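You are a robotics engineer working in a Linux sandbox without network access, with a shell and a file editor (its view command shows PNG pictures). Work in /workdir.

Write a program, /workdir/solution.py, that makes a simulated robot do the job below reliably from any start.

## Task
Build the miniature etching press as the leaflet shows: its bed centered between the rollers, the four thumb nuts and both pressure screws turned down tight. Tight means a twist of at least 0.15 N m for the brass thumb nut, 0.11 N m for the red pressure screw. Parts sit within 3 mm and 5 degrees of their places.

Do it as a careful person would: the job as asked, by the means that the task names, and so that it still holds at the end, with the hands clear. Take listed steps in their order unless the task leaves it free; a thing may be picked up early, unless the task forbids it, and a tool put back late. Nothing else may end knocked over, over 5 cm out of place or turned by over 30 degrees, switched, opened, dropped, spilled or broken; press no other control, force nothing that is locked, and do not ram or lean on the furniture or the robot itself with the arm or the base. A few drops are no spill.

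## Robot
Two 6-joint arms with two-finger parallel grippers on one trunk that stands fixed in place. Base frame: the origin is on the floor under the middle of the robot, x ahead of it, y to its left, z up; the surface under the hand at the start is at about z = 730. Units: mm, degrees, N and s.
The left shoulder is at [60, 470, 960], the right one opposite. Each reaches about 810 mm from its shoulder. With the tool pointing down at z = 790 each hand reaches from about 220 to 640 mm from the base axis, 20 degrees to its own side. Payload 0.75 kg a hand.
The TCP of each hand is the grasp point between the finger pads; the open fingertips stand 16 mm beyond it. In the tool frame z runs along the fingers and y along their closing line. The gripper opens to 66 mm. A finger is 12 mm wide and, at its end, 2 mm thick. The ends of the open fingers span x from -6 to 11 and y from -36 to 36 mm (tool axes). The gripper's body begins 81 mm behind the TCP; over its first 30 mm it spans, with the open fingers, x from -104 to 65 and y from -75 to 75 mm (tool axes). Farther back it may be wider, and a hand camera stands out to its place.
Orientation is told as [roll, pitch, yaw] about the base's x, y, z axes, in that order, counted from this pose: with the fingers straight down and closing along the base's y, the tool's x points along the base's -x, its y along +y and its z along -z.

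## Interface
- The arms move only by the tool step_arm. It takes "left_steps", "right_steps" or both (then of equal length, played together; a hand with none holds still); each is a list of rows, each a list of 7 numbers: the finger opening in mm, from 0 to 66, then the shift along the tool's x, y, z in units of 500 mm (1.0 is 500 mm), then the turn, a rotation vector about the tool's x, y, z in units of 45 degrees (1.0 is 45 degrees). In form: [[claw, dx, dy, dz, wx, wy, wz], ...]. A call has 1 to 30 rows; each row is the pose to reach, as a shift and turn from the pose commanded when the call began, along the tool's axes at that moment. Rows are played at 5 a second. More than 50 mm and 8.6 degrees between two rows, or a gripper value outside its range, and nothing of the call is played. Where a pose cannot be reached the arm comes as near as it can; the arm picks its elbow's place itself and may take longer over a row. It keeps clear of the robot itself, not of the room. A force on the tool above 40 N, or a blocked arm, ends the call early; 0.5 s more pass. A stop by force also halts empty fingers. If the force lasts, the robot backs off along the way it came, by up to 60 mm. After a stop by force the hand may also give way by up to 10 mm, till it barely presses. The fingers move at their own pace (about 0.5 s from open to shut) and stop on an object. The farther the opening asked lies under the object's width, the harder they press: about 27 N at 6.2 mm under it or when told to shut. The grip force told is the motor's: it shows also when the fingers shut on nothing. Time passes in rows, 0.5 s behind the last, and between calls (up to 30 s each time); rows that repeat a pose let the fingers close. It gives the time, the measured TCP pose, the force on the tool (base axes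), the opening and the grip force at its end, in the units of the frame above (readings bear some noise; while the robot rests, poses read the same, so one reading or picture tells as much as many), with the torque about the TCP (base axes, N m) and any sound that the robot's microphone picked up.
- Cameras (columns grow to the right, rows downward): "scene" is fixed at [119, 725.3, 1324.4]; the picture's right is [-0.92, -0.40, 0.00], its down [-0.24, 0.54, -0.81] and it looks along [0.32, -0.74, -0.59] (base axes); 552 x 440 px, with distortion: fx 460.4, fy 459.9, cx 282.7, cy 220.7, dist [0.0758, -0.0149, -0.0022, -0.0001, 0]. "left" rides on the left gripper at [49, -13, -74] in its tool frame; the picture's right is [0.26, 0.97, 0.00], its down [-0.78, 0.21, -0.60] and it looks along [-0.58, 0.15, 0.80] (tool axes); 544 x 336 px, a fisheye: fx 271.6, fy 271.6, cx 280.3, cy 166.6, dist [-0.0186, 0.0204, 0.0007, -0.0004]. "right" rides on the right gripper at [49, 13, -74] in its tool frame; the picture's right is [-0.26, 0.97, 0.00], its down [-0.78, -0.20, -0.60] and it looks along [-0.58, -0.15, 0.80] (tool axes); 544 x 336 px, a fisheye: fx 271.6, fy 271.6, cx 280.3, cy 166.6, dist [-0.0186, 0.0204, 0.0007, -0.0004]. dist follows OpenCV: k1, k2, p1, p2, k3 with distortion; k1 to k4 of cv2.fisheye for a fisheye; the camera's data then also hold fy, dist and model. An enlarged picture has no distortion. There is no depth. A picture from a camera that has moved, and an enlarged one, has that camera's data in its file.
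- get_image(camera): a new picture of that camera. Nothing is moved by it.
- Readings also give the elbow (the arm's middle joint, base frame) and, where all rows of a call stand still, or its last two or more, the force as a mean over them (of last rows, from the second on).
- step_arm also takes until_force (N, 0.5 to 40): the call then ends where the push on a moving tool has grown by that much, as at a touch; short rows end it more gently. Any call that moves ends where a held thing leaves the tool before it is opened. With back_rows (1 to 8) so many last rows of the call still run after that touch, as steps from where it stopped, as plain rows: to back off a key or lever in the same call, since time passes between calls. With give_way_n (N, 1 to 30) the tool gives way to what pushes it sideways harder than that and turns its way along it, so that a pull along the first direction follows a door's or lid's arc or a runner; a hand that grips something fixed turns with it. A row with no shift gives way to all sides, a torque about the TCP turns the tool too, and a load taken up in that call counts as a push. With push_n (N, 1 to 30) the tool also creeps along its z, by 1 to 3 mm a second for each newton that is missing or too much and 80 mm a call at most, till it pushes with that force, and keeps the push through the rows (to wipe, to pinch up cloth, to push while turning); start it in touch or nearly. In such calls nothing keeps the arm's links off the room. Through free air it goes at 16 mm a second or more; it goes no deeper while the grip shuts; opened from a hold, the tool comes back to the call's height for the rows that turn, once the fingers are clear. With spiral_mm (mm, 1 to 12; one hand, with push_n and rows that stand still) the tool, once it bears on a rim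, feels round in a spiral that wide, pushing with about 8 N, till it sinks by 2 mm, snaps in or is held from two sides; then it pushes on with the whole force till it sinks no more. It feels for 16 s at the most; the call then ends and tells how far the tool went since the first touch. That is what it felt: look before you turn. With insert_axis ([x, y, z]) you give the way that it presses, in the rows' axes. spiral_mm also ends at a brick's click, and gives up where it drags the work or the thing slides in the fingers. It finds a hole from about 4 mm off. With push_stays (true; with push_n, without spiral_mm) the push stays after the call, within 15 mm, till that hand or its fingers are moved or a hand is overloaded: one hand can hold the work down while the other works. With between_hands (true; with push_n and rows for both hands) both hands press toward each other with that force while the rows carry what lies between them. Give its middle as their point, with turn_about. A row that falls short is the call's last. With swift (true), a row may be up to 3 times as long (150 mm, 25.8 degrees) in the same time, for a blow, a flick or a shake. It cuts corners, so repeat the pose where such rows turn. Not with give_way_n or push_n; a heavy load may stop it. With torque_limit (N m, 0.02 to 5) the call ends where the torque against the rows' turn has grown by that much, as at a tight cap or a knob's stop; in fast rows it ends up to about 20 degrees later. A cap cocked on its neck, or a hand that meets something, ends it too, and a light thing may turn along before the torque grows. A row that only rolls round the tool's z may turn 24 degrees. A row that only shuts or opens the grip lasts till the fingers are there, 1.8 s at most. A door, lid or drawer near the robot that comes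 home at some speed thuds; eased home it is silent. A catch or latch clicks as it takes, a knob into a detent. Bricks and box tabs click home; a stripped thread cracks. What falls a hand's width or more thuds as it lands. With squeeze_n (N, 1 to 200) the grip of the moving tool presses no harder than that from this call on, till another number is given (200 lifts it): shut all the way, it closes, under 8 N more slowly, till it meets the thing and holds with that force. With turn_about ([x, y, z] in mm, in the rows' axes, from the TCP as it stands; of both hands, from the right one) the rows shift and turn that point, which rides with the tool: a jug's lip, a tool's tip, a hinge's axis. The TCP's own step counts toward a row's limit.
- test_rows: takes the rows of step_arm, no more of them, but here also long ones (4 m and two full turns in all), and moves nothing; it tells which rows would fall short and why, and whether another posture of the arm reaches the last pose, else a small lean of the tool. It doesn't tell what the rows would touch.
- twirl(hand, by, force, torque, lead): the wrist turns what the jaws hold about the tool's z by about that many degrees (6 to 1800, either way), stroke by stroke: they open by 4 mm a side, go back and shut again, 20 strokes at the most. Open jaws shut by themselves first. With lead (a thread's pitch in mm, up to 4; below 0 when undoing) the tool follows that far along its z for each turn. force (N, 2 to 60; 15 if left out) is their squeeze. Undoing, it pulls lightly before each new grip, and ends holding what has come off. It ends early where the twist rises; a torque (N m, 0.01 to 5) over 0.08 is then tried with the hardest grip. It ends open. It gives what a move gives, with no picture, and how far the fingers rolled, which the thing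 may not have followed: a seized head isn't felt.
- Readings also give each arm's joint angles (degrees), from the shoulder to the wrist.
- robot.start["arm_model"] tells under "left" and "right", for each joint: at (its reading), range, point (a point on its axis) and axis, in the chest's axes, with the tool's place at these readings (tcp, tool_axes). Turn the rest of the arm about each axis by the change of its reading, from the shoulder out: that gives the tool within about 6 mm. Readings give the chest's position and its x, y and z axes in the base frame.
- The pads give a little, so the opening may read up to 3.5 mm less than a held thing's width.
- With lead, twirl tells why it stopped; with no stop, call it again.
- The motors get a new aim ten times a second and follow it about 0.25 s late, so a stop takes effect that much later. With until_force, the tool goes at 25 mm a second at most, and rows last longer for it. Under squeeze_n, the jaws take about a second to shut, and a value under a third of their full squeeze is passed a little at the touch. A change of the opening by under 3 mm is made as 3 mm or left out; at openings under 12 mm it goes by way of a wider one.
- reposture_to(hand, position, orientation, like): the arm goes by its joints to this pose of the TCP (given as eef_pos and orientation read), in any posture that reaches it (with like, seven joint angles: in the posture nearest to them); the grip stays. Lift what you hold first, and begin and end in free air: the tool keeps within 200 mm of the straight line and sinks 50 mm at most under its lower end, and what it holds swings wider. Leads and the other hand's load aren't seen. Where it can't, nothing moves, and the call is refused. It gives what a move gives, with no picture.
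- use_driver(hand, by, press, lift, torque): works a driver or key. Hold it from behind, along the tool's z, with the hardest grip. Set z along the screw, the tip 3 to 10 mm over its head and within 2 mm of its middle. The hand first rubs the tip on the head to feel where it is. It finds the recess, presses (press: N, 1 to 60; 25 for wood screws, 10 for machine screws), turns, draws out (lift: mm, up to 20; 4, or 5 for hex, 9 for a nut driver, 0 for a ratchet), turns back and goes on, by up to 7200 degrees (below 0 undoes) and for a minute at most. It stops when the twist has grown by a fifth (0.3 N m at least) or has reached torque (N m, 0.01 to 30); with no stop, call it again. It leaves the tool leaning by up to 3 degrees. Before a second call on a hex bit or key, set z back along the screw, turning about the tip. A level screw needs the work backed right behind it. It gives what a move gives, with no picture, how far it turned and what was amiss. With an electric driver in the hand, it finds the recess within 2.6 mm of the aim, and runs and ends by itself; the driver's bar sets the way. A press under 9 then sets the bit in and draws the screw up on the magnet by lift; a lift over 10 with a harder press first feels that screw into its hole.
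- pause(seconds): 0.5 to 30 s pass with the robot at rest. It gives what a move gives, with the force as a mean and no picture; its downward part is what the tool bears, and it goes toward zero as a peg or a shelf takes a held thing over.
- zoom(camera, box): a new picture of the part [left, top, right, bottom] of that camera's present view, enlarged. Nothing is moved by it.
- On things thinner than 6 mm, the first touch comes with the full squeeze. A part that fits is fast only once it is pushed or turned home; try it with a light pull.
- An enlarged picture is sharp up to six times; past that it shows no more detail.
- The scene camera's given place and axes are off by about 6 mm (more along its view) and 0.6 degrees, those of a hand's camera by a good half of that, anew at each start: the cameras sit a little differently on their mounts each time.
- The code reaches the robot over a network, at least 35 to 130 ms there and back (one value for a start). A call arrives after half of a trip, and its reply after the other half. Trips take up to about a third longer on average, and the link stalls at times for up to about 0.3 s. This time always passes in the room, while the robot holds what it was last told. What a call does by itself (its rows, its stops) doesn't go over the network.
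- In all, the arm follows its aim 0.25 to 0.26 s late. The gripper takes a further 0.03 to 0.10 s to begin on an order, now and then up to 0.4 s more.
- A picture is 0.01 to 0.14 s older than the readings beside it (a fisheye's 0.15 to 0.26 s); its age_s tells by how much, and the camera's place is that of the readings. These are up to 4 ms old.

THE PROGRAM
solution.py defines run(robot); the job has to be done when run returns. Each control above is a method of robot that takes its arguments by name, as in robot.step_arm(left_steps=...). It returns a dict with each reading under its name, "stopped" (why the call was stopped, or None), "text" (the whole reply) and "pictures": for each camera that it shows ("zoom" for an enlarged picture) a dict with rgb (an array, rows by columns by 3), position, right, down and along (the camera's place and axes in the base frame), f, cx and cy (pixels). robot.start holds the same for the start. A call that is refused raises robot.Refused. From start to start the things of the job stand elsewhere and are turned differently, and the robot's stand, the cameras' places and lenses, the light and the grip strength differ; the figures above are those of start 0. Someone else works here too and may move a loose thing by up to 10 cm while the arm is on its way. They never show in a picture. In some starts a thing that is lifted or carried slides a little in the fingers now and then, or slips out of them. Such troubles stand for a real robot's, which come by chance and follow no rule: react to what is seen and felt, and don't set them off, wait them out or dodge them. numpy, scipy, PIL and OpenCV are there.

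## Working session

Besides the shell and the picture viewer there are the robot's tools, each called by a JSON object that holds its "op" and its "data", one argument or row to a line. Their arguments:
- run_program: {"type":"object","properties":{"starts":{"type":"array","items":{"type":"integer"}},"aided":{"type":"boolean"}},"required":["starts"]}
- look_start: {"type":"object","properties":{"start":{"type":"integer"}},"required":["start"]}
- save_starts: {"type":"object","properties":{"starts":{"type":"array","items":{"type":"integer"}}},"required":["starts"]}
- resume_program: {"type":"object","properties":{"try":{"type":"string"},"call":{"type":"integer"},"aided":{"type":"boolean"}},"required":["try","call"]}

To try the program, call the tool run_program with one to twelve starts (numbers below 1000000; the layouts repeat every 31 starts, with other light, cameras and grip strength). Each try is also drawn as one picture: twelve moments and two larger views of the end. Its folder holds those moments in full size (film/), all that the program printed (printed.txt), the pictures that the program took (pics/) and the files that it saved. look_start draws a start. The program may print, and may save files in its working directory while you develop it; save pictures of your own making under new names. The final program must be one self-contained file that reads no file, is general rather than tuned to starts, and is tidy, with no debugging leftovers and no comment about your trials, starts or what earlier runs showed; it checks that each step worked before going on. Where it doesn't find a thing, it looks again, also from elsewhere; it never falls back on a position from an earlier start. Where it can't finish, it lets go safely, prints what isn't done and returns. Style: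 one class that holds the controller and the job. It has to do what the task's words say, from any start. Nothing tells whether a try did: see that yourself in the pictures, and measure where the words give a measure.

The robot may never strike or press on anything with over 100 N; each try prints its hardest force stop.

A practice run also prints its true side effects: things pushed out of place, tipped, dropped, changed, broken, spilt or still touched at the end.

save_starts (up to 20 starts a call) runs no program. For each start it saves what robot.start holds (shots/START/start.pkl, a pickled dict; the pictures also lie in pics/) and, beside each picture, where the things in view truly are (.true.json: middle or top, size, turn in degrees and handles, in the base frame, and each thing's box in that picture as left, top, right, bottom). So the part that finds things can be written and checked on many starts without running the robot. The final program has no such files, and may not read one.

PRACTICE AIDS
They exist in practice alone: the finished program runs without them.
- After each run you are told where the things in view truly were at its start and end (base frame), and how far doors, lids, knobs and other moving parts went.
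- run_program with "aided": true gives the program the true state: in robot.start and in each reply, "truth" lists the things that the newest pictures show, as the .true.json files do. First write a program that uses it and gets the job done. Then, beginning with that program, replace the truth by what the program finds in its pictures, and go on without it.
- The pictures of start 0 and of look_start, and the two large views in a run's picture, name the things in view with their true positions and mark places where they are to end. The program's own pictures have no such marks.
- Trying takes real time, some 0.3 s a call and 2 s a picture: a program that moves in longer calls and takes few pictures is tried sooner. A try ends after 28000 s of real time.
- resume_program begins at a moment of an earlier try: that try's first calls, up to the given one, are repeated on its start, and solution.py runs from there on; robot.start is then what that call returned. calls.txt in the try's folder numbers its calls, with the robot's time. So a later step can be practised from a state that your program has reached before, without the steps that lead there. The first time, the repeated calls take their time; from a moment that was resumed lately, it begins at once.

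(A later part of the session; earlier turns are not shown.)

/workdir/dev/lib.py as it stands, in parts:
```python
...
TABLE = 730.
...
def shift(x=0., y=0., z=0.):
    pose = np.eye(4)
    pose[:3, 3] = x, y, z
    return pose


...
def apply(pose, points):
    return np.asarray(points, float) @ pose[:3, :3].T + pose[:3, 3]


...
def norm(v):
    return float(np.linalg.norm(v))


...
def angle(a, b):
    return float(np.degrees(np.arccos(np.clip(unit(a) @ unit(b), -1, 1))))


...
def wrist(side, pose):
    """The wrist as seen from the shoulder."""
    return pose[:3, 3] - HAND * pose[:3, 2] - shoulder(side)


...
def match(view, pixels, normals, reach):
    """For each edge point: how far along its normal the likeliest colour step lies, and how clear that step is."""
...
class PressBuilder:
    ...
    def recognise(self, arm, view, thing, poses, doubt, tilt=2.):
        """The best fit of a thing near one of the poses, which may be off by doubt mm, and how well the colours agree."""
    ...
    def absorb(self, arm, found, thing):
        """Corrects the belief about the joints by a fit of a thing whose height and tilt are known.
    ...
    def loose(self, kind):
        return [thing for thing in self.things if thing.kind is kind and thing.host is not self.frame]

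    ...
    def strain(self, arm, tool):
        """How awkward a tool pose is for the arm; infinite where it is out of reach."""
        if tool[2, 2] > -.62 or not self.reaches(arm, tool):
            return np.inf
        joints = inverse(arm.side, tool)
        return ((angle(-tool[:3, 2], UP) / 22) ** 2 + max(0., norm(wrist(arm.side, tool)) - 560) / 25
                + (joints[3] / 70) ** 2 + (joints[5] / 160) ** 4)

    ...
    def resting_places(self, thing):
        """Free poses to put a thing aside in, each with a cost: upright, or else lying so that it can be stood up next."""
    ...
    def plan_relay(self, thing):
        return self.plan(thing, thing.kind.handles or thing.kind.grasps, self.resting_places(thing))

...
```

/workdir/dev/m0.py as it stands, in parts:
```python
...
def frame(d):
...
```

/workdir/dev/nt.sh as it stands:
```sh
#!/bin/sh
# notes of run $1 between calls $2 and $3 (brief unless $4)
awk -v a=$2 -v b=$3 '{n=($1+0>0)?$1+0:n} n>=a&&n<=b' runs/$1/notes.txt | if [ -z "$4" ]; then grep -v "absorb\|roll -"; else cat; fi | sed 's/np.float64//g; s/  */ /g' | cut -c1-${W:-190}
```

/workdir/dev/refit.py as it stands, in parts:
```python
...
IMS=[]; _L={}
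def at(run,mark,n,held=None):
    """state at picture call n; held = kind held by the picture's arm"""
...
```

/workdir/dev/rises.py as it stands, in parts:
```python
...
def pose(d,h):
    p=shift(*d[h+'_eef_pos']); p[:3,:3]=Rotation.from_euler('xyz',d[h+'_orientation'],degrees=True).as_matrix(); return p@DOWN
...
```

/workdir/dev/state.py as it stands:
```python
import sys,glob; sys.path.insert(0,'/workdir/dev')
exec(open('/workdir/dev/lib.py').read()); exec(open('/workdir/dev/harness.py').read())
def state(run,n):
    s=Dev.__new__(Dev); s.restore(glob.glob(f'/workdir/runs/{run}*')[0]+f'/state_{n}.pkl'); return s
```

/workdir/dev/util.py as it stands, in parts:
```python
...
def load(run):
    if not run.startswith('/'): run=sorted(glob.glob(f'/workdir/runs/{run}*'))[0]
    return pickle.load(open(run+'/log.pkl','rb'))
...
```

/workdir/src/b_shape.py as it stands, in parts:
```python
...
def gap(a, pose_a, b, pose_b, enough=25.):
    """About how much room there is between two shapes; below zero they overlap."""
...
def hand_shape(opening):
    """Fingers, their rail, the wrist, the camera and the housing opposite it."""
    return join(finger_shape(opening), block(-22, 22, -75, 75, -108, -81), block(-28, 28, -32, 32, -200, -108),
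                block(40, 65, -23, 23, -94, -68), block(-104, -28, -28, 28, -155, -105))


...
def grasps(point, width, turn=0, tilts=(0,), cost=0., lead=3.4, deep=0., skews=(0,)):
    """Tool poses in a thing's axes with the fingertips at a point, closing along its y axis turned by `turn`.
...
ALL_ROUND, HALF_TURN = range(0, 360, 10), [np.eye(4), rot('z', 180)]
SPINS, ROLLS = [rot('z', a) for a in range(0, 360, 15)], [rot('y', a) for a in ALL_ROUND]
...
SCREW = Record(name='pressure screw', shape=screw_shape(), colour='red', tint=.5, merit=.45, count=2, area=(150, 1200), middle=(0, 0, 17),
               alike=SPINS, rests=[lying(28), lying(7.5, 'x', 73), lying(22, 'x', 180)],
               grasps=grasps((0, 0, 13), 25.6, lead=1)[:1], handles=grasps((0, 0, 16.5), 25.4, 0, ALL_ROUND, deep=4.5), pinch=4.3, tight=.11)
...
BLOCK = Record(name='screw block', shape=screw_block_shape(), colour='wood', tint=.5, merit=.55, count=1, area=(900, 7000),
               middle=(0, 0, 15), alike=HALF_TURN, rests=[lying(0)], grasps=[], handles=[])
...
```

```bash
cd /workdir && cat > /tmp/t1.py <<'E'
exec(open('/workdir/dev/state.py').read())
s=state('042_start40',1106)
for t in s.things:
    if t.host is not s.frame: print(t.kind.name,t.pose[:3,3],'z',t.pose[:3,2],'x',t.pose[:3,0])
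sc=s.loose(SCREW)[0]
print('frame',s.frame.pose[:3,3])
for arm in s.arms:
    n=0
    res=[]
    for gi,g in enumerate(SCREW.handles):
        for turn in SPINS:
            tool=sc.pose@turn@g.tool
            c=s.strain(arm,tool)
            if c<np.inf:
                hand=hand_shape(39)
                low=apply(tool,hand.corners)[:,2].min()-TABLE
                gaps={o.kind.name:round(min(gap(hand,shift(z=up)@tool,o.kind.shape,o.pose,10) for up in (0,20,45)),1) for o in s.things if o is not sc and norm(o.pose[:2,3]-tool[:2,3])<250}
                res.append((c,gi,low,{k:v for k,v in gaps.items() if v<10},tool[:3,2],tool[:3,1],norm(wrist(arm.side,tool))))
    res.sort(key=lambda r:r[0])
    print(arm.name,len(res))
    for r in res[:14]: print(r)
goals=s.resting_places(sc); print(len(goals),[(round(g[0],1),g[1][:3,3]) for g in goals[:6]])
E
python3 /tmp/t1.py
```

```text
frame [327.73 -16.78 730.  ] z [0. 0. 1.] x [1.   0.06 0.  ]
pressure screw [ 514.53 -177.93  737.5 ] z [-0.87  0.4   0.29] x [-0.41 -0.91  0.  ]
roller rest [ 611.28 -199.3   730.  ] z [0. 0. 1.] x [ 1.   -0.09  0.  ]
screw block [ 503.03 -233.37  730.  ] z [0. 0. 1.] x [0.19 0.98 0.  ]
frame [327.73 -16.78 730.  ]
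left 0
right 142
(np.float64(0.04143540846653506), 59, np.float64(7.56862044031493), {'screw block': np.float64(-5.3)}, array([ 0.05, -0.02, -1.  ]), array([0.41, 0.91, 0.  ]), 527.9719888407898)
(np.float64(0.04143540846653508), 14, np.float64(7.56862044031493), {'screw block': np.float64(-5.3)}, array([ 0.05, -0.02, -1.  ]), array([0.41, 0.91, 0.  ]), 527.9719888407898)
(np.float64(0.1216730308692606), 16, np.float64(7.260515662854004), {'screw block': np.float64(-5.8)}, array([-0.11,  0.05, -0.99]), array([0.41, 0.91, 0.  ]), 547.69089366153)
(np.float64(0.12167303086926222), 57, np.float64(7.260515662854004), {'screw block': np.float64(-5.8)}, array([-0.11,  0.05, -0.99]), array([0.41, 0.91, 0.  ]), 547.69089366153)
(np.float64(0.32072557338754115), 15, np.float64(7.573854035939121), {'screw block': np.float64(-4.5)}, array([ 0.05, -0.02, -1.  ]), array([-0.41, -0.91, -0.  ]), 524.5426902848834)
(np.float64(0.32072557338754115), 58, np.float64(7.573854035939121), {'screw block': np.float64(-4.5)}, array([ 0.05, -0.02, -1.  ]), array([-0.41, -0.91, -0.  ]), 524.5426902848834)
(np.float64(0.4356134915574104), 12, np.float64(6.814712564672277), {'screw block': np.float64(-4.9)}, array([ 0.2 , -0.09, -0.97]), array([0.41, 0.91, 0.  ]), 510.35888186821126)
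(np.float64(0.4356134915574118), 61, np.float64(6.814712564672277), {'screw block': np.float64(-4.9)}, array([ 0.2 , -0.09, -0.97]), array([0.41, 0.91, 0.  ]), 510.3588818682113)
(np.float64(0.463397075279421), 14, np.float64(2.5396767511463167), {'screw block': np.float64(-5.1)}, array([ 0.16,  0.2 , -0.97]), array([0.47, 0.85, 0.25]), 483.2733820300094)
(np.float64(0.463397075279421), 59, np.float64(2.5396767511463167), {'screw block': np.float64(-5.1)}, array([ 0.16,  0.2 , -0.97]), array([0.47, 0.85, 0.25]), 483.2733820300094)
(np.float64(0.4956704166241126), 17, np.float64(7.2483287285134566), {'screw block': np.float64(-5.0)}, array([-0.11,  0.05, -0.99]), array([-0.41, -0.91, -0.  ]), 543.9330319360936)
(np.float64(0.4956704166241145), 56, np.float64(7.2483287285134566), {'screw block': np.float64(-5.0)}, array([-0.11,  0.05, -0.99]), array([-0.41, -0.91, -0.  ]), 543.9330319360937)
(np.float64(0.5980647162112436), 13, np.float64(6.837207670106636), {'screw block': np.float64(-4.4)}, array([ 0.2 , -0.09, -0.97]), array([-0.41, -0.91, -0.  ]), 507.404429751665)
(np.float64(0.5980647162112454), 60, np.float64(6.837207670106636), {'screw block': np.float64(-4.4)}, array([ 0.2 , -0.09, -0.97]), array([-0.41, -0.91, -0.  ]), 507.4044297516651)
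46 [(0.0, array([ 497.99, -258.87,  758.  ])), (0.0, array([ 508.08, -207.86,  758.  ])), (np.float64(31.0), array([ 480. , -360. ,  737.5])), (np.float64(31.2), array([ 480. , -380. ,  737.5])), (np.float64(31.3), array([ 440. , -340. ,  737.5])), (np.float64(31.3), array([ 380. , -360. ,  737.5]))]
```

View /workdir/runs/042_start40/film.png

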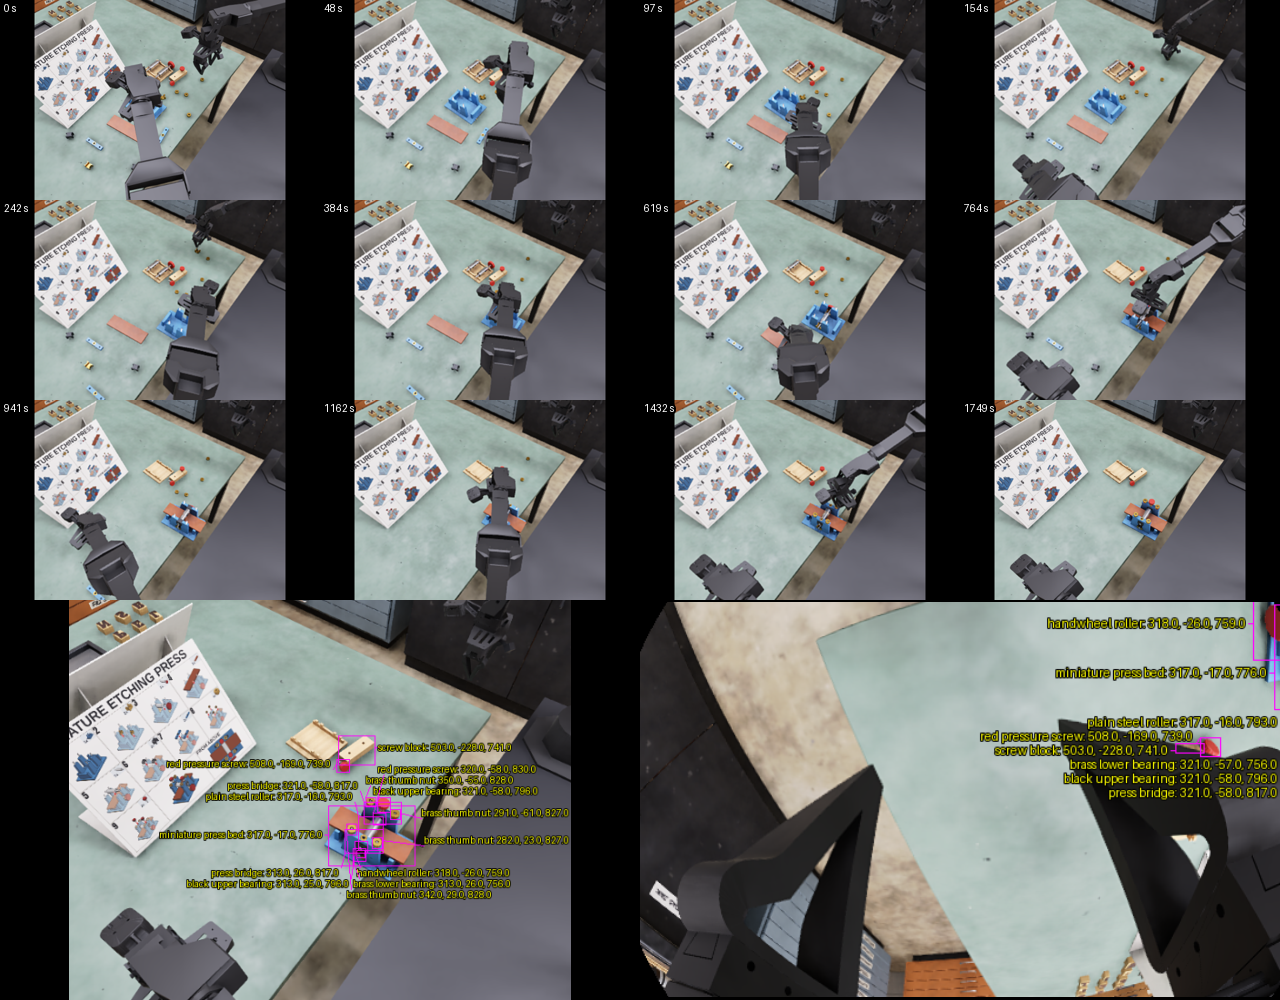

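```bash
cd /workdir && for k in 9 19; do python3 - <<E
import json
for c in ('scene','left','right'):
    for t in json.load(open(f'/workdir/shots/$k/pics/000_{c}.true.json'))['things']:
        if 'screw' in t['name']: print($k,c,t['name'],t['centre'],t['yaw'],t.get('tilt'))
E
done; W=200 dev/nt.sh 042_start40 1046 1210 | grep -E "id |take|see " | head -40; grep -n "screw" runs/039_start9/notes.txt | head -20 | cut -c1-200; ls runs/042_start40/v11*.jpg
```

```text
9 scene red pressure screw [508.0, -169.0, 739.0] 11.0 73
9 scene red pressure screw [497.0, -254.0, 758.0] -101.0 0
9 left red pressure screw [508.0, -169.0, 739.0] 11.0 73
9 left red pressure screw [497.0, -254.0, 758.0] -101.0 0
9 right red pressure screw [508.0, -169.0, 739.0] 11.0 73
9 right red pressure screw [497.0, -254.0, 758.0] -101.0 0
19 scene red pressure screw [460.0, -170.0, 739.0] -35.0 73
19 scene red pressure screw [466.0, -267.0, 758.0] -84.0 0
19 left red pressure screw [460.0, -170.0, 739.0] -35.0 73
19 left red pressure screw [466.0, -267.0, 758.0] -84.0 0
19 right red pressure screw [460.0, -170.0, 739.0] -35.0 73
19 right red pressure screw [466.0, -267.0, 758.0] -84.0 0
1046 -- take right pressure screw [ 497.81 -258.84 758. ] cost 0.0 tilt 0 t 1531.9
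1050 see pressure screw s0.77 n149 t0.99 b0.00 [ 5.29 0.16 2.48 0.69 0.16 -0.01]
1053 see pressure screw s0.62 n216 t0.88 b0.00 [ 0.44 -1.06 0.35 0.69 0.2 1.93]
1055 see pressure screw s0.61 n314 t0.89 b0.00 [-0.04 0.21 1.38 0.58 0.46 -1.7 ]
1064 see frame s0.83 n201 t1.00 b0.00 [-1.33 -0.12 -2.64 0.77 -0.02 -0.07]
1067 see frame s0.83 n196 t0.99 b0.00 [ 0.77 0.43 0.02 0.43 -0.16 -0.02]
1105 see frame s0.82 n171 t0.96 b0.00 [-1.36 -2.76 -1.32 0.34 0.05 0.07]
1115 see frame s0.77 n325 t0.82 b0.00 [-5.23 -5.46 -1.79 0.42 0.29 8.72]
1123 id screw blo s0.33 n83 b0.00 i0.49 t0.77 w0.99 [ 260.22 -188.93 730. ]
1138 id pressure s0.72 n177 b0.00 i0.98 t0.88 w0.99 [ 514.24 -184.44 737.5 ]
1142 id roller re s0.67 n617 b0.04 i0.97 t0.92 w1.00 [ 574.92 -214.91 730. ]
1146 id screw blo s0.93 n104 b0.00 i0.98 t1.00 w0.65 [ 504.1 -242.09 730. ]
1150 id screw blo s0.95 n159 b0.00 i0.99 t1.00 w0.86 [ 498.23 -236.36 730. ]
1157 see frame s0.89 n252 t0.98 b0.00 [ 0.34 0.2 -0.65 0.09 -0.05 8.08]
1165 id screw blo s0.32 n62 b0.00 i0.59 t0.95 w0.98 [ 259.55 -231.67 730. ]
1166 id screw blo s0.40 n102 b0.00 i0.68 t0.60 w0.75 [ 262.71 -109.9 730. ]
1181 id pressure s0.73 n178 b0.00 i0.98 t0.88 w0.99 [ 509.44 -185.2 737.5 ]
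1185 id roller re s0.68 n617 b0.05 i0.97 t0.92 w1.00 [ 574.33 -216.77 730. ]
1189 id screw blo s0.93 n104 b0.00 i0.98 t1.00 w0.65 [ 504.54 -242.62 730. ]
1193 id screw blo s0.95 n158 b0.00 i0.99 t1.00 w0.86 [ 500.01 -238.74 730. ]
1200 see frame s0.89 n258 t0.98 b0.00 [-0.1 0.39 0.31 0.23 0.07 8.01]
19:44 id screw blo s0.22 n173 b0.27 i0.53 t0.51 w0.92 [497.49 172.5  730.  ]
35:64 absorb left pressure screw score 0.78 chi 0.1 inn [-0.16 -1.34  0.13 -0.49 -0.07 -0.07] [-1.08 -0.75  0.47  3.99 -2.56  1.68] 
48:79 absorb right pressure screw score 0.74 chi 0.1 inn [ 0.17 -0.38 -0.17 -0.55 -0.18 -0.31] [-1.71 -1.11  1.13  3.63 -0.69 -0.95] 
51:84 id screw blo s0.97 n133 b0.00 i0.97 t1.00 w0.83 [ 509.95 -214.83  730.  ]
52:84 absorb right screw block score 0.97 chi 1.1 inn [0.81 0.42 3.24 0.31 0.32 0.06] [-1.68 -0.79  1.05  3.47 -0.78 -0.89] 
runs/042_start40/v1105.jpg
runs/042_start40/v1106.jpg
runs/042_start40/v1115.jpg
runs/042_start40/v1123.jpg
runs/042_start40/v1138.jpg
runs/042_start40/v1142.jpg
runs/042_start40/v1146.jpg
runs/042_start40/v1150.jpg
runs/042_start40/v1157.jpg
runs/042_start40/v1165.jpg
runs/042_start40/v1166.jpg
runs/042_start40/v1181.jpg
runs/042_start40/v1185.jpg
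runs/042_start40/v1189.jpg
runs/042_start40/v1193.jpg
```

```bash
cd /workdir && python3 - <<'E'
import cv2,numpy as np
ims=[cv2.resize(cv2.imread(f'runs/042_start40/v{n}.jpg'),(440,440)) for n in ('0067','0085','1138','1146','1150','1181')]
cv2.imwrite('pics/a.png',np.vstack([np.hstack(ims[:3]),np.hstack(ims[3:])]))
E
```

```text
(no output)
```

View /workdir/pics/a.png

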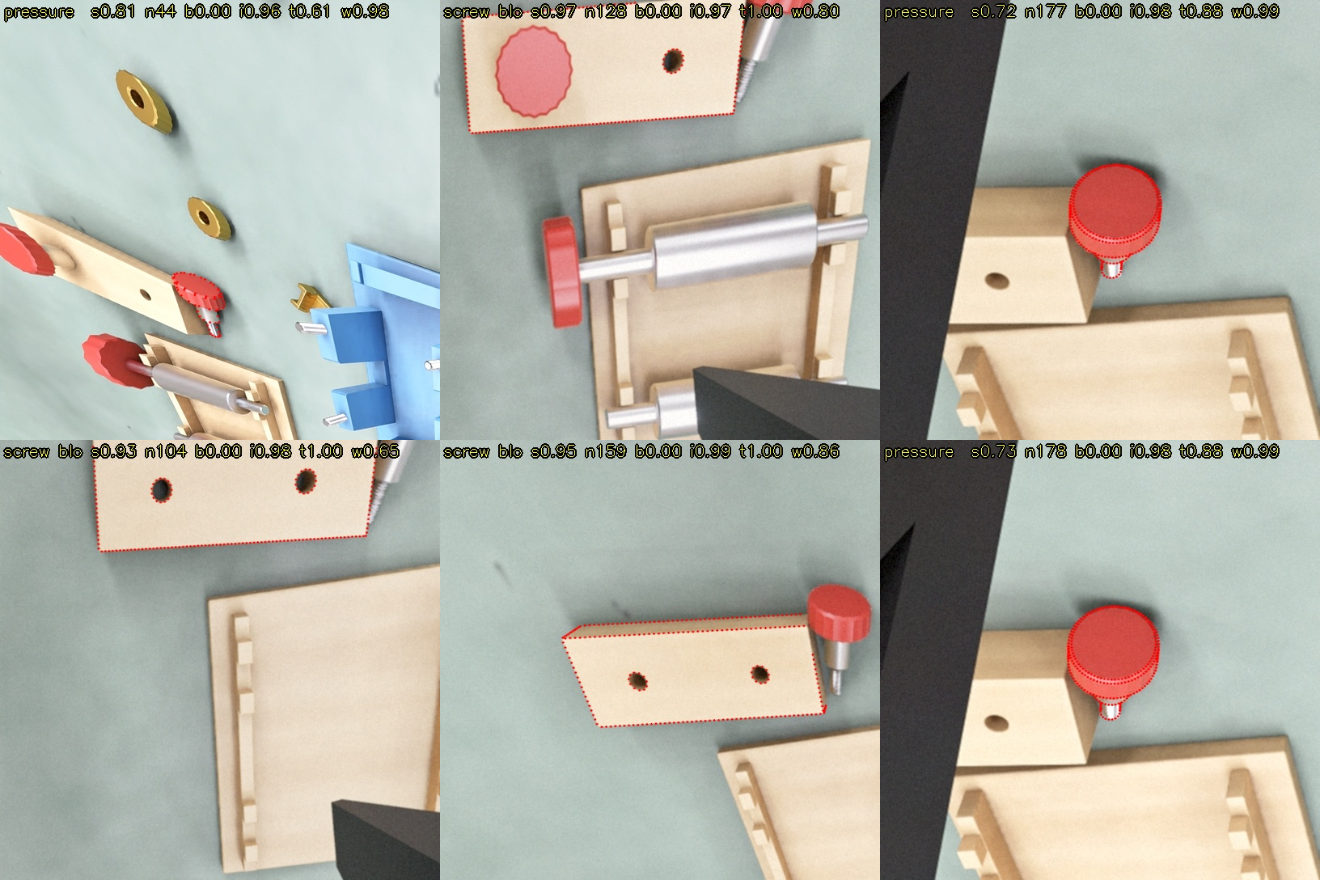

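```bash
cd /workdir && cat > /tmp/t2.py <<'E'
exec(open('/workdir/dev/refit.py').read())
s,arm,view=at('042_start40',1106,1150)
sc=s.loose(SCREW)[0]; bl=s.loose(BLOCK)[0]
for t in bl,sc:
    f=s.recognise(arm,view,t,[t.pose],15); print(t.kind.name,f.score,f.good)
    s.absorb(arm,f,t); print(t.pose[:3,3],t.pose[:3,2],t.pose[:3,0])
print('gap',gap(sc.kind.shape,sc.pose,bl.kind.shape,bl.pose))
def show(handles):
    res=[]
    for gi,g in enumerate(handles):
        for turn in SPINS:
            tool=sc.pose@turn@g.tool
            c=s.strain(arm,tool)
            if c<np.inf:
                hand=hand_shape(round(g.width+14))
                low=apply(tool,hand.corners)[:,2].min()-TABLE
                gp=min(gap(hand,shift(z=up)@tool,bl.kind.shape,bl.pose,10) for up in (0,20,45))
                if low>.5: res.append((round(gp,1),round(c,1),round(low,1),tool[:3,2],tool[:3,1],round(angle(-tool[:3,2],sc.pose[:3,2]))))
    res.sort(key=lambda r:-r[0])
    for r in res[:10]: print(r)
show(SCREW.handles); print()
show(grasps((0,0,19),25.4,0,ALL_ROUND,deep=3)); print()
p=s.plan_relay(sc); print(p.cost)
cv2.imwrite('pics/a.png',np.hstack(IMS)[:,:,::-1])
E
python3 /tmp/t2.py 2>&1 | sed 's/np.float64//g'
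```

```text
1150 see screw block s0.94 n177 t0.99 b0.00 [-4.46  4.57 -3.25  1.05  1.27 -0.92]
screw block 0.9382826961210606 True
1150 absorb right screw block score 0.94 chi 3.5 inn [-0.09 -0.33 -3.25  1.04  1.27 -0.12] [-1.92  0.6  -0.95  3.78  0.99  0.03] 
[ 497.38 -236.71  730.  ] [0. 0. 1.] [0.21 0.98 0.  ]
1150 see pressure screw s0.70 n103 t0.73 b0.05 [ 3.9  -3.34  7.62 -0.22 -1.36 -0.41]
pressure screw 0.6965763130118887 True
1150 absorb right pressure screw score 0.70 chi 0.1 inn [ 0.03 -0.88 -0.43 -0.22 -0.02  0.  ] [-1.92  0.59 -0.94  3.78  1.    0.03] 
[ 505.27 -177.97  737.5 ] [-0.86  0.42  0.29] [-0.44 -0.9   0.  ]
gap -0.0769250391473264
((2.0), (0.8), (1.8), array([ 0.31,  0.1 , -0.95]), array([0.49, 0.84, 0.25]), 60)
((2.0), (0.8), (1.8), array([ 0.31,  0.1 , -0.95]), array([0.49, 0.84, 0.25]), 60)
((1.9), (0.9), (1.8), array([ 0.31,  0.1 , -0.95]), array([-0.49, -0.84, -0.25]), 60)
((1.9), (0.9), (1.8), array([ 0.31,  0.1 , -0.95]), array([-0.49, -0.84, -0.25]), 60)
((1.6), (1.9), (1.2), array([ 0.44,  0.  , -0.9 ]), array([0.49, 0.84, 0.25]), 50)
((1.6), (1.8), (1.3), array([ 0.44,  0.  , -0.9 ]), array([-0.49, -0.84, -0.25]), 50)
((1.6), (0.8), (2.5), array([ 0.16,  0.19, -0.97]), array([-0.49, -0.84, -0.25]), 70)
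((1.6), (0.8), (2.5), array([ 0.16,  0.19, -0.97]), array([-0.49, -0.84, -0.25]), 70)
((1.6), (1.8), (1.3), array([ 0.44,  0.  , -0.9 ]), array([-0.49, -0.84, -0.25]), 50)
((1.6), (1.9), (1.2), array([ 0.44,  0.  , -0.9 ]), array([0.49, 0.84, 0.25]), 50)

((4.8), (5.7), (2.4), array([ 0.67, -0.18, -0.72]), array([0.49, 0.84, 0.25]), 30)
((4.8), (5.7), (2.4), array([ 0.67, -0.18, -0.72]), array([0.49, 0.84, 0.25]), 30)
((4.7), (5.1), (2.5), array([ 0.67, -0.18, -0.72]), array([-0.49, -0.84, -0.25]), 30)
((4.7), (0.9), (4.0), array([ 0.31,  0.1 , -0.95]), array([-0.49, -0.84, -0.25]), 60)
((4.7), (0.9), (4.0), array([ 0.31,  0.1 , -0.95]), array([-0.49, -0.84, -0.25]), 60)
((4.7), (5.1), (2.5), array([ 0.67, -0.18, -0.72]), array([-0.49, -0.84, -0.25]), 30)
((4.6), (3.6), (2.8), array([ 0.57, -0.09, -0.82]), array([0.49, 0.84, 0.25]), 40)
((4.6), (3.3), (2.8), array([ 0.57, -0.09, -0.82]), array([-0.49, -0.84, -0.25]), 40)
((4.6), (1.9), (3.3), array([ 0.44,  0.  , -0.9 ]), array([0.49, 0.84, 0.25]), 50)
((4.6), (1.9), (3.3), array([ 0.44,  0.  , -0.9 ]), array([0.49, 0.84, 0.25]), 50)

inf
```

```bash
cd /workdir && python3 - <<'E'
import re,glob,numpy as np
Z=[];D=[]
for f in sorted(glob.glob('runs/042_*/notes.txt')):
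    ctx=''
    for l in open(f):
        if '-- ' in l: ctx=l[:50].strip()
        m=re.match(r'(\d+) hop err \[(.*?)\] \[(.*?)\] droop \[(.*?)\]',l)
        if m:
            e=np.array(m[2].split(),float); d=np.array(m[4].split(),float)
            Z.append(e[2]); D.append(d)
            if e[2]>4: print(f[5:16],m[1],e,d,ctx)
Z=np.array(Z);D=np.array(D)
print(len(Z),np.percentile(Z,[0,1,10,50,90,99,100]))
print(np.percentile(D,[0,.5,5,50,95,99.5,100],axis=0).round(2))
E
```

```text
042_start33 386 [ 2.57 -0.89  4.64] [-0.25  0.39  0.59  0.07  0.26 -0.33] 372 -- take left upper bearing [574.87 265.31 741.
042_start41 1271 [0.24 4.18 4.71] [ 0.31  0.33 -0.4  -0.18  0.79  0.17] 1265 -- insert right thumb nut [ 30.  -42.   99.1]
042_start41 1274 [ 0.66 -0.38  4.98] [ 0.2   0.04 -0.42 -0.02  0.97 -0.03] 1265 -- insert right thumb nut [ 30.  -42.   99.1]
042_start41 1281 [ 0.77 -0.61  5.28] [ 0.08 -0.36 -0.27  0.03  0.96 -0.15] 1265 -- insert right thumb nut [ 30.  -42.   99.1]
042_start41 1284 [0.25 0.78 4.96] [ 0.11 -0.58 -0.43 -0.04  1.23 -0.01] 1265 -- insert right thumb nut [ 30.  -42.   99.1]
042_start41 1287 [-0.3   1.27  5.07] [ 0.16 -0.88 -0.44 -0.01  1.28  0.07] 1265 -- insert right thumb nut [ 30.  -42.   99.1]
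042_start41 1290 [-0.28 -0.15  5.29] [ 0.17 -1.26 -0.34 -0.01  1.34  0.  ] 1265 -- insert right thumb nut [ 30.  -42.   99.1]
042_start41 1305 [0.16 2.32 6.11] [ 0.16 -0.09  0.02 -0.09  0.79  0.1 ] 1298 -- insert right thumb nut [ 30.  -42.   99.1]
042_start41 1308 [-0.01  0.09  5.65] [ 0.15 -0.45  0.05 -0.04  0.92  0.08] 1298 -- insert right thumb nut [ 30.  -42.   99.1]
042_start41 1311 [0.27 1.08 5.62] [ 0.13 -0.69 -0.15  0.05  1.24  0.05] 1298 -- insert right thumb nut [ 30.  -42.   99.1]
042_start41 1321 [0.64 2.84 6.92] [ 0.08 -0.14 -0.04  0.1   0.73 -0.22] 1316 -- insert right thumb nut [ 30.  -42.   99.1]
042_start41 1324 [-0.04  1.27  5.64] [ 0.11 -0.4  -0.2   0.15  1.   -0.21] 1316 -- insert right thumb nut [ 30.  -42.   99.1]
042_start41 1325 [ 0.32 -0.21  5.46] [ 0.1  -0.71 -0.26  0.09  1.25 -0.13] 1316 -- insert right thumb nut [ 30.  -42.   99.1]
042_start41 1335 [0.27 3.82 7.59] [ 0.19 -0.16 -0.15  0.11  0.75 -0.13] 1330 -- insert right thumb nut [ 30.  -42.   99.1]
042_start41 1338 [ 0.14 -0.38  5.87] [ 0.18 -0.51 -0.19  0.06  1.03 -0.02] 1330 -- insert right thumb nut [ 30.  -42.   99.1]
042_start41 1353 [0.13 2.71 7.24] [ 0.21 -0.18 -0.07 -0.13  0.9   0.23] 1346 -- insert right thumb nut [ 30.  -42.   99.1]
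042_start41 1356 [ 1.29 -0.29  6.31] [ 0.12 -0.54 -0.14 -0.13  1.14  0.15] 1346 -- insert right thumb nut [ 30.  -42.   99.1]
042_start41 1357 [ 0.4  -0.24  5.87] [ 0.06 -0.85 -0.24 -0.07  1.49  0.15] 1346 -- insert right thumb nut [ 30.  -42.   99.1]
042_start41 1367 [0.9  2.47 7.9 ] [ 0.01 -0.21 -0.14  0.17  1.01 -0.16] 1362 -- insert right thumb nut [ 30.  -42.   99.1]
042_start41 1370 [-0.34  0.7   5.92] [ 0.01 -0.54 -0.21  0.25  1.25 -0.17] 1362 -- insert right thumb nut [ 30.  -42.   99.1]
042_start41 1373 [0.18 0.66 5.77] [ 0.06 -0.84 -0.32  0.13  1.49  0.03] 1362 -- insert right thumb nut [ 30.  -42.   99.1]
042_start41 1383 [-0.26  2.45  7.17] [ 0.21 -0.27  0.1  -0.06  0.77  0.1 ] 1378 -- insert right thumb nut [ 30.  -42.   99.1]
042_start41 1386 [0.16 0.36 5.86] [ 0.16 -0.54 -0.06  0.07  1.16 -0.  ] 1378 -- insert right thumb nut [ 30.  -42.   99.1]
042_start41 1401 [0.38 2.43 7.79] [ 0.06 -0.15 -0.24  0.13  1.24  0.04] 1394 -- insert right thumb nut [ 30.  -42.   99.1]
042_start41 1404 [-0.23  0.92  6.2 ] [ 0.08 -0.51 -0.28  0.19  1.41 -0.05] 1394 -- insert right thumb nut [ 30.  -42.   99.1]
042_start42 829 [-1.99  3.62  4.97] [0.28 0.12 0.02 0.19 0.44 0.11] 823 -- insert right thumb nut [-30.   42.   99.1]
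042_start42 832 [0.8  0.63 5.62] [ 0.27 -0.04 -0.22  0.13  0.72  0.2 ] 823 -- insert right thumb nut [-30.   42.   99.1]
042_start42 841 [0.01 1.62 6.09] [ 0.36 -0.19 -0.52  0.08  0.99  0.14] 823 -- insert right thumb nut [-30.   42.   99.1]
042_start42 842 [0.74 1.71 6.27] [ 0.35 -0.5  -0.55  0.09  0.92  0.18] 823 -- insert right thumb nut [-30.   42.   99.1]
042_start42 843 [0.15 1.02 6.37] [ 0.36 -0.94 -0.36  0.1   0.75  0.09] 823 -- insert right thumb nut [-30.   42.   99.1]
042_start42 848 [0.53 1.71 6.49] [ 0.37 -1.19 -0.51  0.12  0.84  0.08] 823 -- insert right thumb nut [-30.   42.   99.1]
042_start42 849 [ 0.15 -0.58  6.55] [ 0.38 -1.5  -0.58  0.02  1.16  0.15] 823 -- insert right thumb nut [-30.   42.   99.1]
042_start42 864 [-1.34  4.95  6.55] [ 0.33  0.22 -0.47 -0.    0.65  0.19] 857 -- insert right thumb nut [-30.   42.   99.1]
042_start42 867 [-0.09  0.17  6.61] [ 0.33 -0.15 -0.43  0.04  0.77  0.14] 857 -- insert right thumb nut [-30.   42.   99.1]
042_start42 870 [-0.01  0.17  6.71] [ 0.33 -0.46 -0.5   0.05  1.02  0.1 ] 857 -- insert right thumb nut [-30.   42.   99.1]
042_start42 875 [-0.47  0.31  6.58] [ 0.32 -0.89 -0.34  0.14  1.01  0.02] 857 -- insert right thumb nut [-30.   42.   99.1]
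042_start42 878 [1.14 5.12 7.56] [ 0.37 -1.11 -0.67  0.14  0.83 -0.01] 857 -- insert right thumb nut [-30.   42.   99.1]
042_start42 879 [0.38 2.65 7.15] [ 0.41 -1.46 -0.73  0.13  0.73 -0.08] 857 -- insert right thumb nut [-30.   42.   99.1]
042_start42 882 [-0.34 -5.43  7.43] [ 0.35 -1.7  -0.98  0.06  1.93 -0.03] 857 -- insert right thumb nut [-30.   42.   99.1]
042_start42 883 [0.77 0.68 7.05] [ 0.35 -1.91 -1.29 -0.01  2.32  0.06] 857 -- insert right thumb nut [-30.   42.   99.1]
042_start42 884 [0.9  0.48 6.94] [ 0.35 -2.23 -1.37 -0.09  2.48  0.1 ] 857 -- insert right thumb nut [-30.   42.   99.1]
042_start42 894 [-0.93  5.54  8.24] [ 0.24  0.58 -1.46  0.16  1.31 -0.34] 889 -- insert right thumb nut [-30.   42.   99.1]
042_start42 897 [0.16 0.27 8.02] [ 0.28  0.06 -1.23  0.03  1.26 -0.14] 889 -- insert right thumb nut [-30.   42.   99.1]
042_start42 898 [0.55 0.18 8.04] [ 0.3  -0.42 -1.08 -0.07  1.28 -0.08] 889 -- insert right thumb nut [-30.   42.   99.1]
042_start42 901 [-0.36  3.96  8.59] [ 0.37 -0.87 -1.05 -0.02  0.98 -0.02] 889 -- insert right thumb nut [-30.   42.   99.1]
042_start42 902 [ 0.26 -0.21  8.02] [ 0.37 -1.43 -0.73 -0.07  0.91 -0.  ] 889 -- insert right thumb nut [-30.   42.   99.1]
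042_start42 903 [ 0.05 -3.25  8.49] [ 0.29 -1.82 -0.82 -0.01  1.62 -0.03] 889 -- insert right thumb nut [-30.   42.   99.1]
042_start42 906 [ 0.75 -2.1   7.91] [ 0.23 -2.24 -0.75 -0.05  2.    0.02] 889 -- insert right thumb nut [-30.   42.   99.1]
042_start42 907 [1.81 1.05 7.78] [ 0.2  -2.47 -1.05 -0.16  2.22 -0.05] 889 -- insert right thumb nut [-30.   42.   99.1]
042_start42 908 [1.31 1.15 7.68] [ 0.2  -2.69 -1.36 -0.27  2.46 -0.01] 889 -- insert right thumb nut [-30.   42.   99.1]
042_start42 918 [-2.34  2.15  5.6 ] [ 0.26 -0.04  0.28  0.1   0.6  -0.11] 913 -- insert right thumb nut [-30.   42.   99.1]
042_start42 921 [ 1.43 -0.04  5.46] [ 0.19 -0.62  0.9   0.1   0.19 -0.04] 913 -- insert right thumb nut [-30.   42.   99.1]
042_start42 922 [0.13 1.36 5.5 ] [ 0.22 -0.45  0.03  0.08  0.79  0.  ] 913 -- insert right thumb nut [-30.   42.   99.1]
042_start42 925 [1.04 0.25 5.63] [ 0.22 -0.86  0.32 -0.06  0.63  0.09] 913 -- insert right thumb nut [-30.   42.   99.1]
042_start42 926 [1.54 0.38 5.8 ] [ 0.16 -1.29  0.61 -0.06  0.42  0.11] 913 -- insert right thumb nut [-30.   42.   99.1]
042_start42 927 [0.73 0.96 5.72] [ 0.16 -0.92 -0.67 -0.1   1.33  0.13] 913 -- insert right thumb nut [-30.   42.   99.1]
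042_start42 932 [ 1.63 -0.03  5.56] [ 0.09 -1.14 -0.77 -0.13  1.45  0.11] 913 -- insert right thumb nut [-30.   42.   99.1]
042_start42 933 [ 0.74 -0.14  5.52] [ 0.08 -1.78 -0.03 -0.2   1.02  0.15] 913 -- insert right thumb nut [-30.   42.   99.1]
042_start42 936 [ 1.32 -0.04  5.67] [ 0.04 -1.77 -0.59 -0.25  1.5   0.21] 913 -- insert right thumb nut [-30.   42.   99.1]
042_start42 939 [0.24 0.95 5.09] [ 0.02 -2.15 -0.33 -0.18  1.29  0.2 ] 913 -- insert right thumb nut [-30.   42.   99.1]
042_start42 942 [0.52 1.02 5.04] [ 0.04 -2.19 -0.73 -0.27  1.56  0.19] 913 -- insert right thumb nut [-30.   42.   99.1]
042_start42 957 [-0.45  4.78  6.81] [ 0.24  0.19 -0.37 -0.08  0.31  0.03] 950 -- insert right thumb nut [-30.   42.   99.1]
042_start42 960 [1.43 0.27 5.39] [ 0.17  0.03 -0.55 -0.05  0.49  0.03] 950 -- insert right thumb nut [-30.   42.   99.1]
042_start42 961 [-0.56  0.94  5.27] [ 0.22 -0.17 -0.66 -0.08  0.63  0.01] 950 -- insert right thumb nut [-30.   42.   99.1]
042_start42 964 [0.79 0.1  5.4 ] [ 0.22 -0.35 -0.83 -0.18  0.86 -0.03] 950 -- insert right thumb nut [-30.   42.   99.1]
042_start42 967 [0.68 0.75 5.41] [ 0.16 -0.45 -1.17 -0.03  1.14 -0.12] 950 -- insert right thumb nut [-30.   42.   99.1]
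042_start42 970 [-0.18  1.    5.23] [ 0.18 -0.81 -0.95 -0.02  0.97 -0.07] 950 -- insert right thumb nut [-30.   42.   99.1]
042_start42 973 [0.64 0.77 5.32] [ 0.16 -0.92 -1.25 -0.02  1.22 -0.2 ] 950 -- insert right thumb nut [-30.   42.   99.1]
042_start42 976 [1.27 0.16 5.19] [ 0.11 -1.37 -0.85 -0.03  0.91 -0.03] 950 -- insert right thumb nut [-30.   42.   99.1]
042_start42 977 [ 1.44 -0.14  5.37] [ 0.08 -1.61 -0.9  -0.15  1.04  0.04] 950 -- insert right thumb nut [-30.   42.   99.1]
042_start42 980 [0.72 0.22 5.08] [ 0.08 -1.78 -1.04 -0.21  1.22  0.04] 950 -- insert right thumb nut [-30.   42.   99.1]
042_start42 983 [ 1.19 -0.25  5.51] [ 0.02 -1.88 -1.37 -0.2   1.63  0.06] 950 -- insert right thumb nut [-30.   42.   99.1]
042_start42 984 [-0.67  0.92  4.81] [ 0.06 -2.1  -1.4  -0.17  1.69  0.1 ] 950 -- insert right thumb nut [-30.   42.   99.1]
042_start42 987 [-0.28  0.7   5.13] [ 0.09 -2.24 -1.62 -0.2   1.95  0.08] 950 -- insert right thumb nut [-30.   42.   99.1]
042_start42 995 [-1.47  5.21  6.68] [ 0.27  0.54 -1.03  0.15  0.85 -0.26] 990 -- insert right thumb nut [-30.   42.   99.1]
042_start42 998 [ 1.23 -0.13  4.98] [ 0.27  0.05 -0.55 -0.03  0.51 -0.1 ] 990 -- insert right thumb nut [-30.   42.   99.1]
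042_start42 999 [1.39 0.14 5.17] [ 0.22 -0.13 -0.69 -0.08  0.67  0.04] 990 -- insert right thumb nut [-30.   42.   99.1]
042_start42 1004 [ 1.01 -0.21  5.36] [ 0.14 -0.34 -0.8   0.01  0.87 -0.1 ] 990 -- insert right thumb nut [-30.   42.   99.1]
042_start42 1007 [-0.15  1.43  4.79] [ 0.19 -0.52 -0.89 -0.04  0.89 -0.05] 990 -- insert right thumb nut [-30.   42.   99.1]
042_start42 1008 [0.04 1.05 4.92] [ 0.2  -0.73 -0.94 -0.02  0.92 -0.04] 990 -- insert right thumb nut [-30.   42.   99.1]
042_start42 1013 [-0.34  0.67  5.  ] [ 0.26 -1.06 -0.77 -0.13  0.84  0.04] 990 -- insert right thumb nut [-30.   42.   99.1]
042_start42 1016 [-0.35  1.    4.96] [ 0.3  -1.21 -0.94 -0.14  0.99  0.06] 990 -- insert right thumb nut [-30.   42.   99.1]
042_start42 1019 [ 0.66 -0.    5.13] [ 0.28 -1.59 -0.69 -0.17  0.88 -0.03] 990 -- insert right thumb nut [-30.   42.   99.1]
042_start42 1024 [ 0.12 -0.08  5.15] [ 0.26 -1.89 -0.59 -0.12  0.94 -0.02] 990 -- insert right thumb nut [-30.   42.   99.1]
042_start42 1027 [ 3.2  -1.54  5.69] [ 0.13 -1.95 -1.01 -0.26  1.45 -0.06] 990 -- insert right thumb nut [-30.   42.   99.1]
042_start42 1028 [ 0.97 -3.77  5.41] [ 0.07 -2.25 -0.94 -0.39  1.98 -0.11] 990 -- insert right thumb nut [-30.   42.   99.1]
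042_start42 1038 [-0.91  3.53  6.92] [ 0.22 -0.21  0.4  -0.04  0.03  0.04] 1033 -- insert right thumb nut [-30.   42.   99.1]
042_start42 1041 [0.57 0.88 5.67] [ 0.22 -0.36  0.17 -0.08  0.21  0.05] 1033 -- insert right thumb nut [-30.   42.   99.1]
042_start42 1042 [0.48 0.87 5.68] [ 0.22 -0.62  0.14 -0.09  0.24  0.08] 1033 -- insert right thumb nut [-30.   42.   99.1]
042_start42 1047 [ 2.03 -1.01  5.73] [ 0.13 -0.97  0.28 -0.17  0.3   0.01] 1033 -- insert right thumb nut [-30.   42.   99.1]
042_start42 1048 [0.45 0.26 5.23] [ 0.14 -1.33  0.5  -0.23  0.2   0.04] 1033 -- insert right thumb nut [-30.   42.   99.1]
042_start42 1051 [ 1.43 -0.19  5.39] [ 0.07 -1.45  0.22 -0.21  0.5   0.05] 1033 -- insert right thumb nut [-30.   42.   99.1]
042_start42 1056 [ 1.45 -0.37  5.71] [-0.02 -1.8   0.36 -0.18  0.51  0.06] 1033 -- insert right thumb nut [-30.   42.   99.1]
042_start42 1057 [0.95 0.01 5.47] [-0.03 -2.06  0.36 -0.26  0.59  0.12] 1033 -- insert right thumb nut [-30.   42.   99.1]
042_start42 1060 [1.26 0.01 5.36] [-0.06 -2.38  0.49 -0.34  0.56  0.19] 1033 -- insert right thumb nut [-30.   42.   99.1]
042_start42 1065 [0.71 0.05 5.16] [-0.1  -2.55  0.34 -0.32  0.76  0.2 ] 1033 -- insert right thumb nut [-30.   42.   99.1]
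042_start42 1068 [0.62 0.64 4.94] [-0.12 -2.78  0.31 -0.32  0.79  0.2 ] 1033 -- insert right thumb nut [-30.   42.   99.1]
1390 [-6.18   -3.9296 -1.57    0.17    2.092   7.2609  8.59  ]
[[-0.57 -2.78 -1.62 -1.01 -0.63 -1.19]
 [-0.46 -2.24 -1.25 -0.65 -0.38 -0.7 ]
 [-0.35 -0.36 -0.32 -0.29 -0.16 -0.43]
 [ 0.15  0.46  0.28 -0.02  0.14  0.05]
 [ 0.36  0.76  0.9   0.24  0.78  0.49]
 [ 0.43  0.95  1.21  0.53  1.93  0.82]
 [ 0.48  1.25  1.58  1.21  2.48  1.29]]
```

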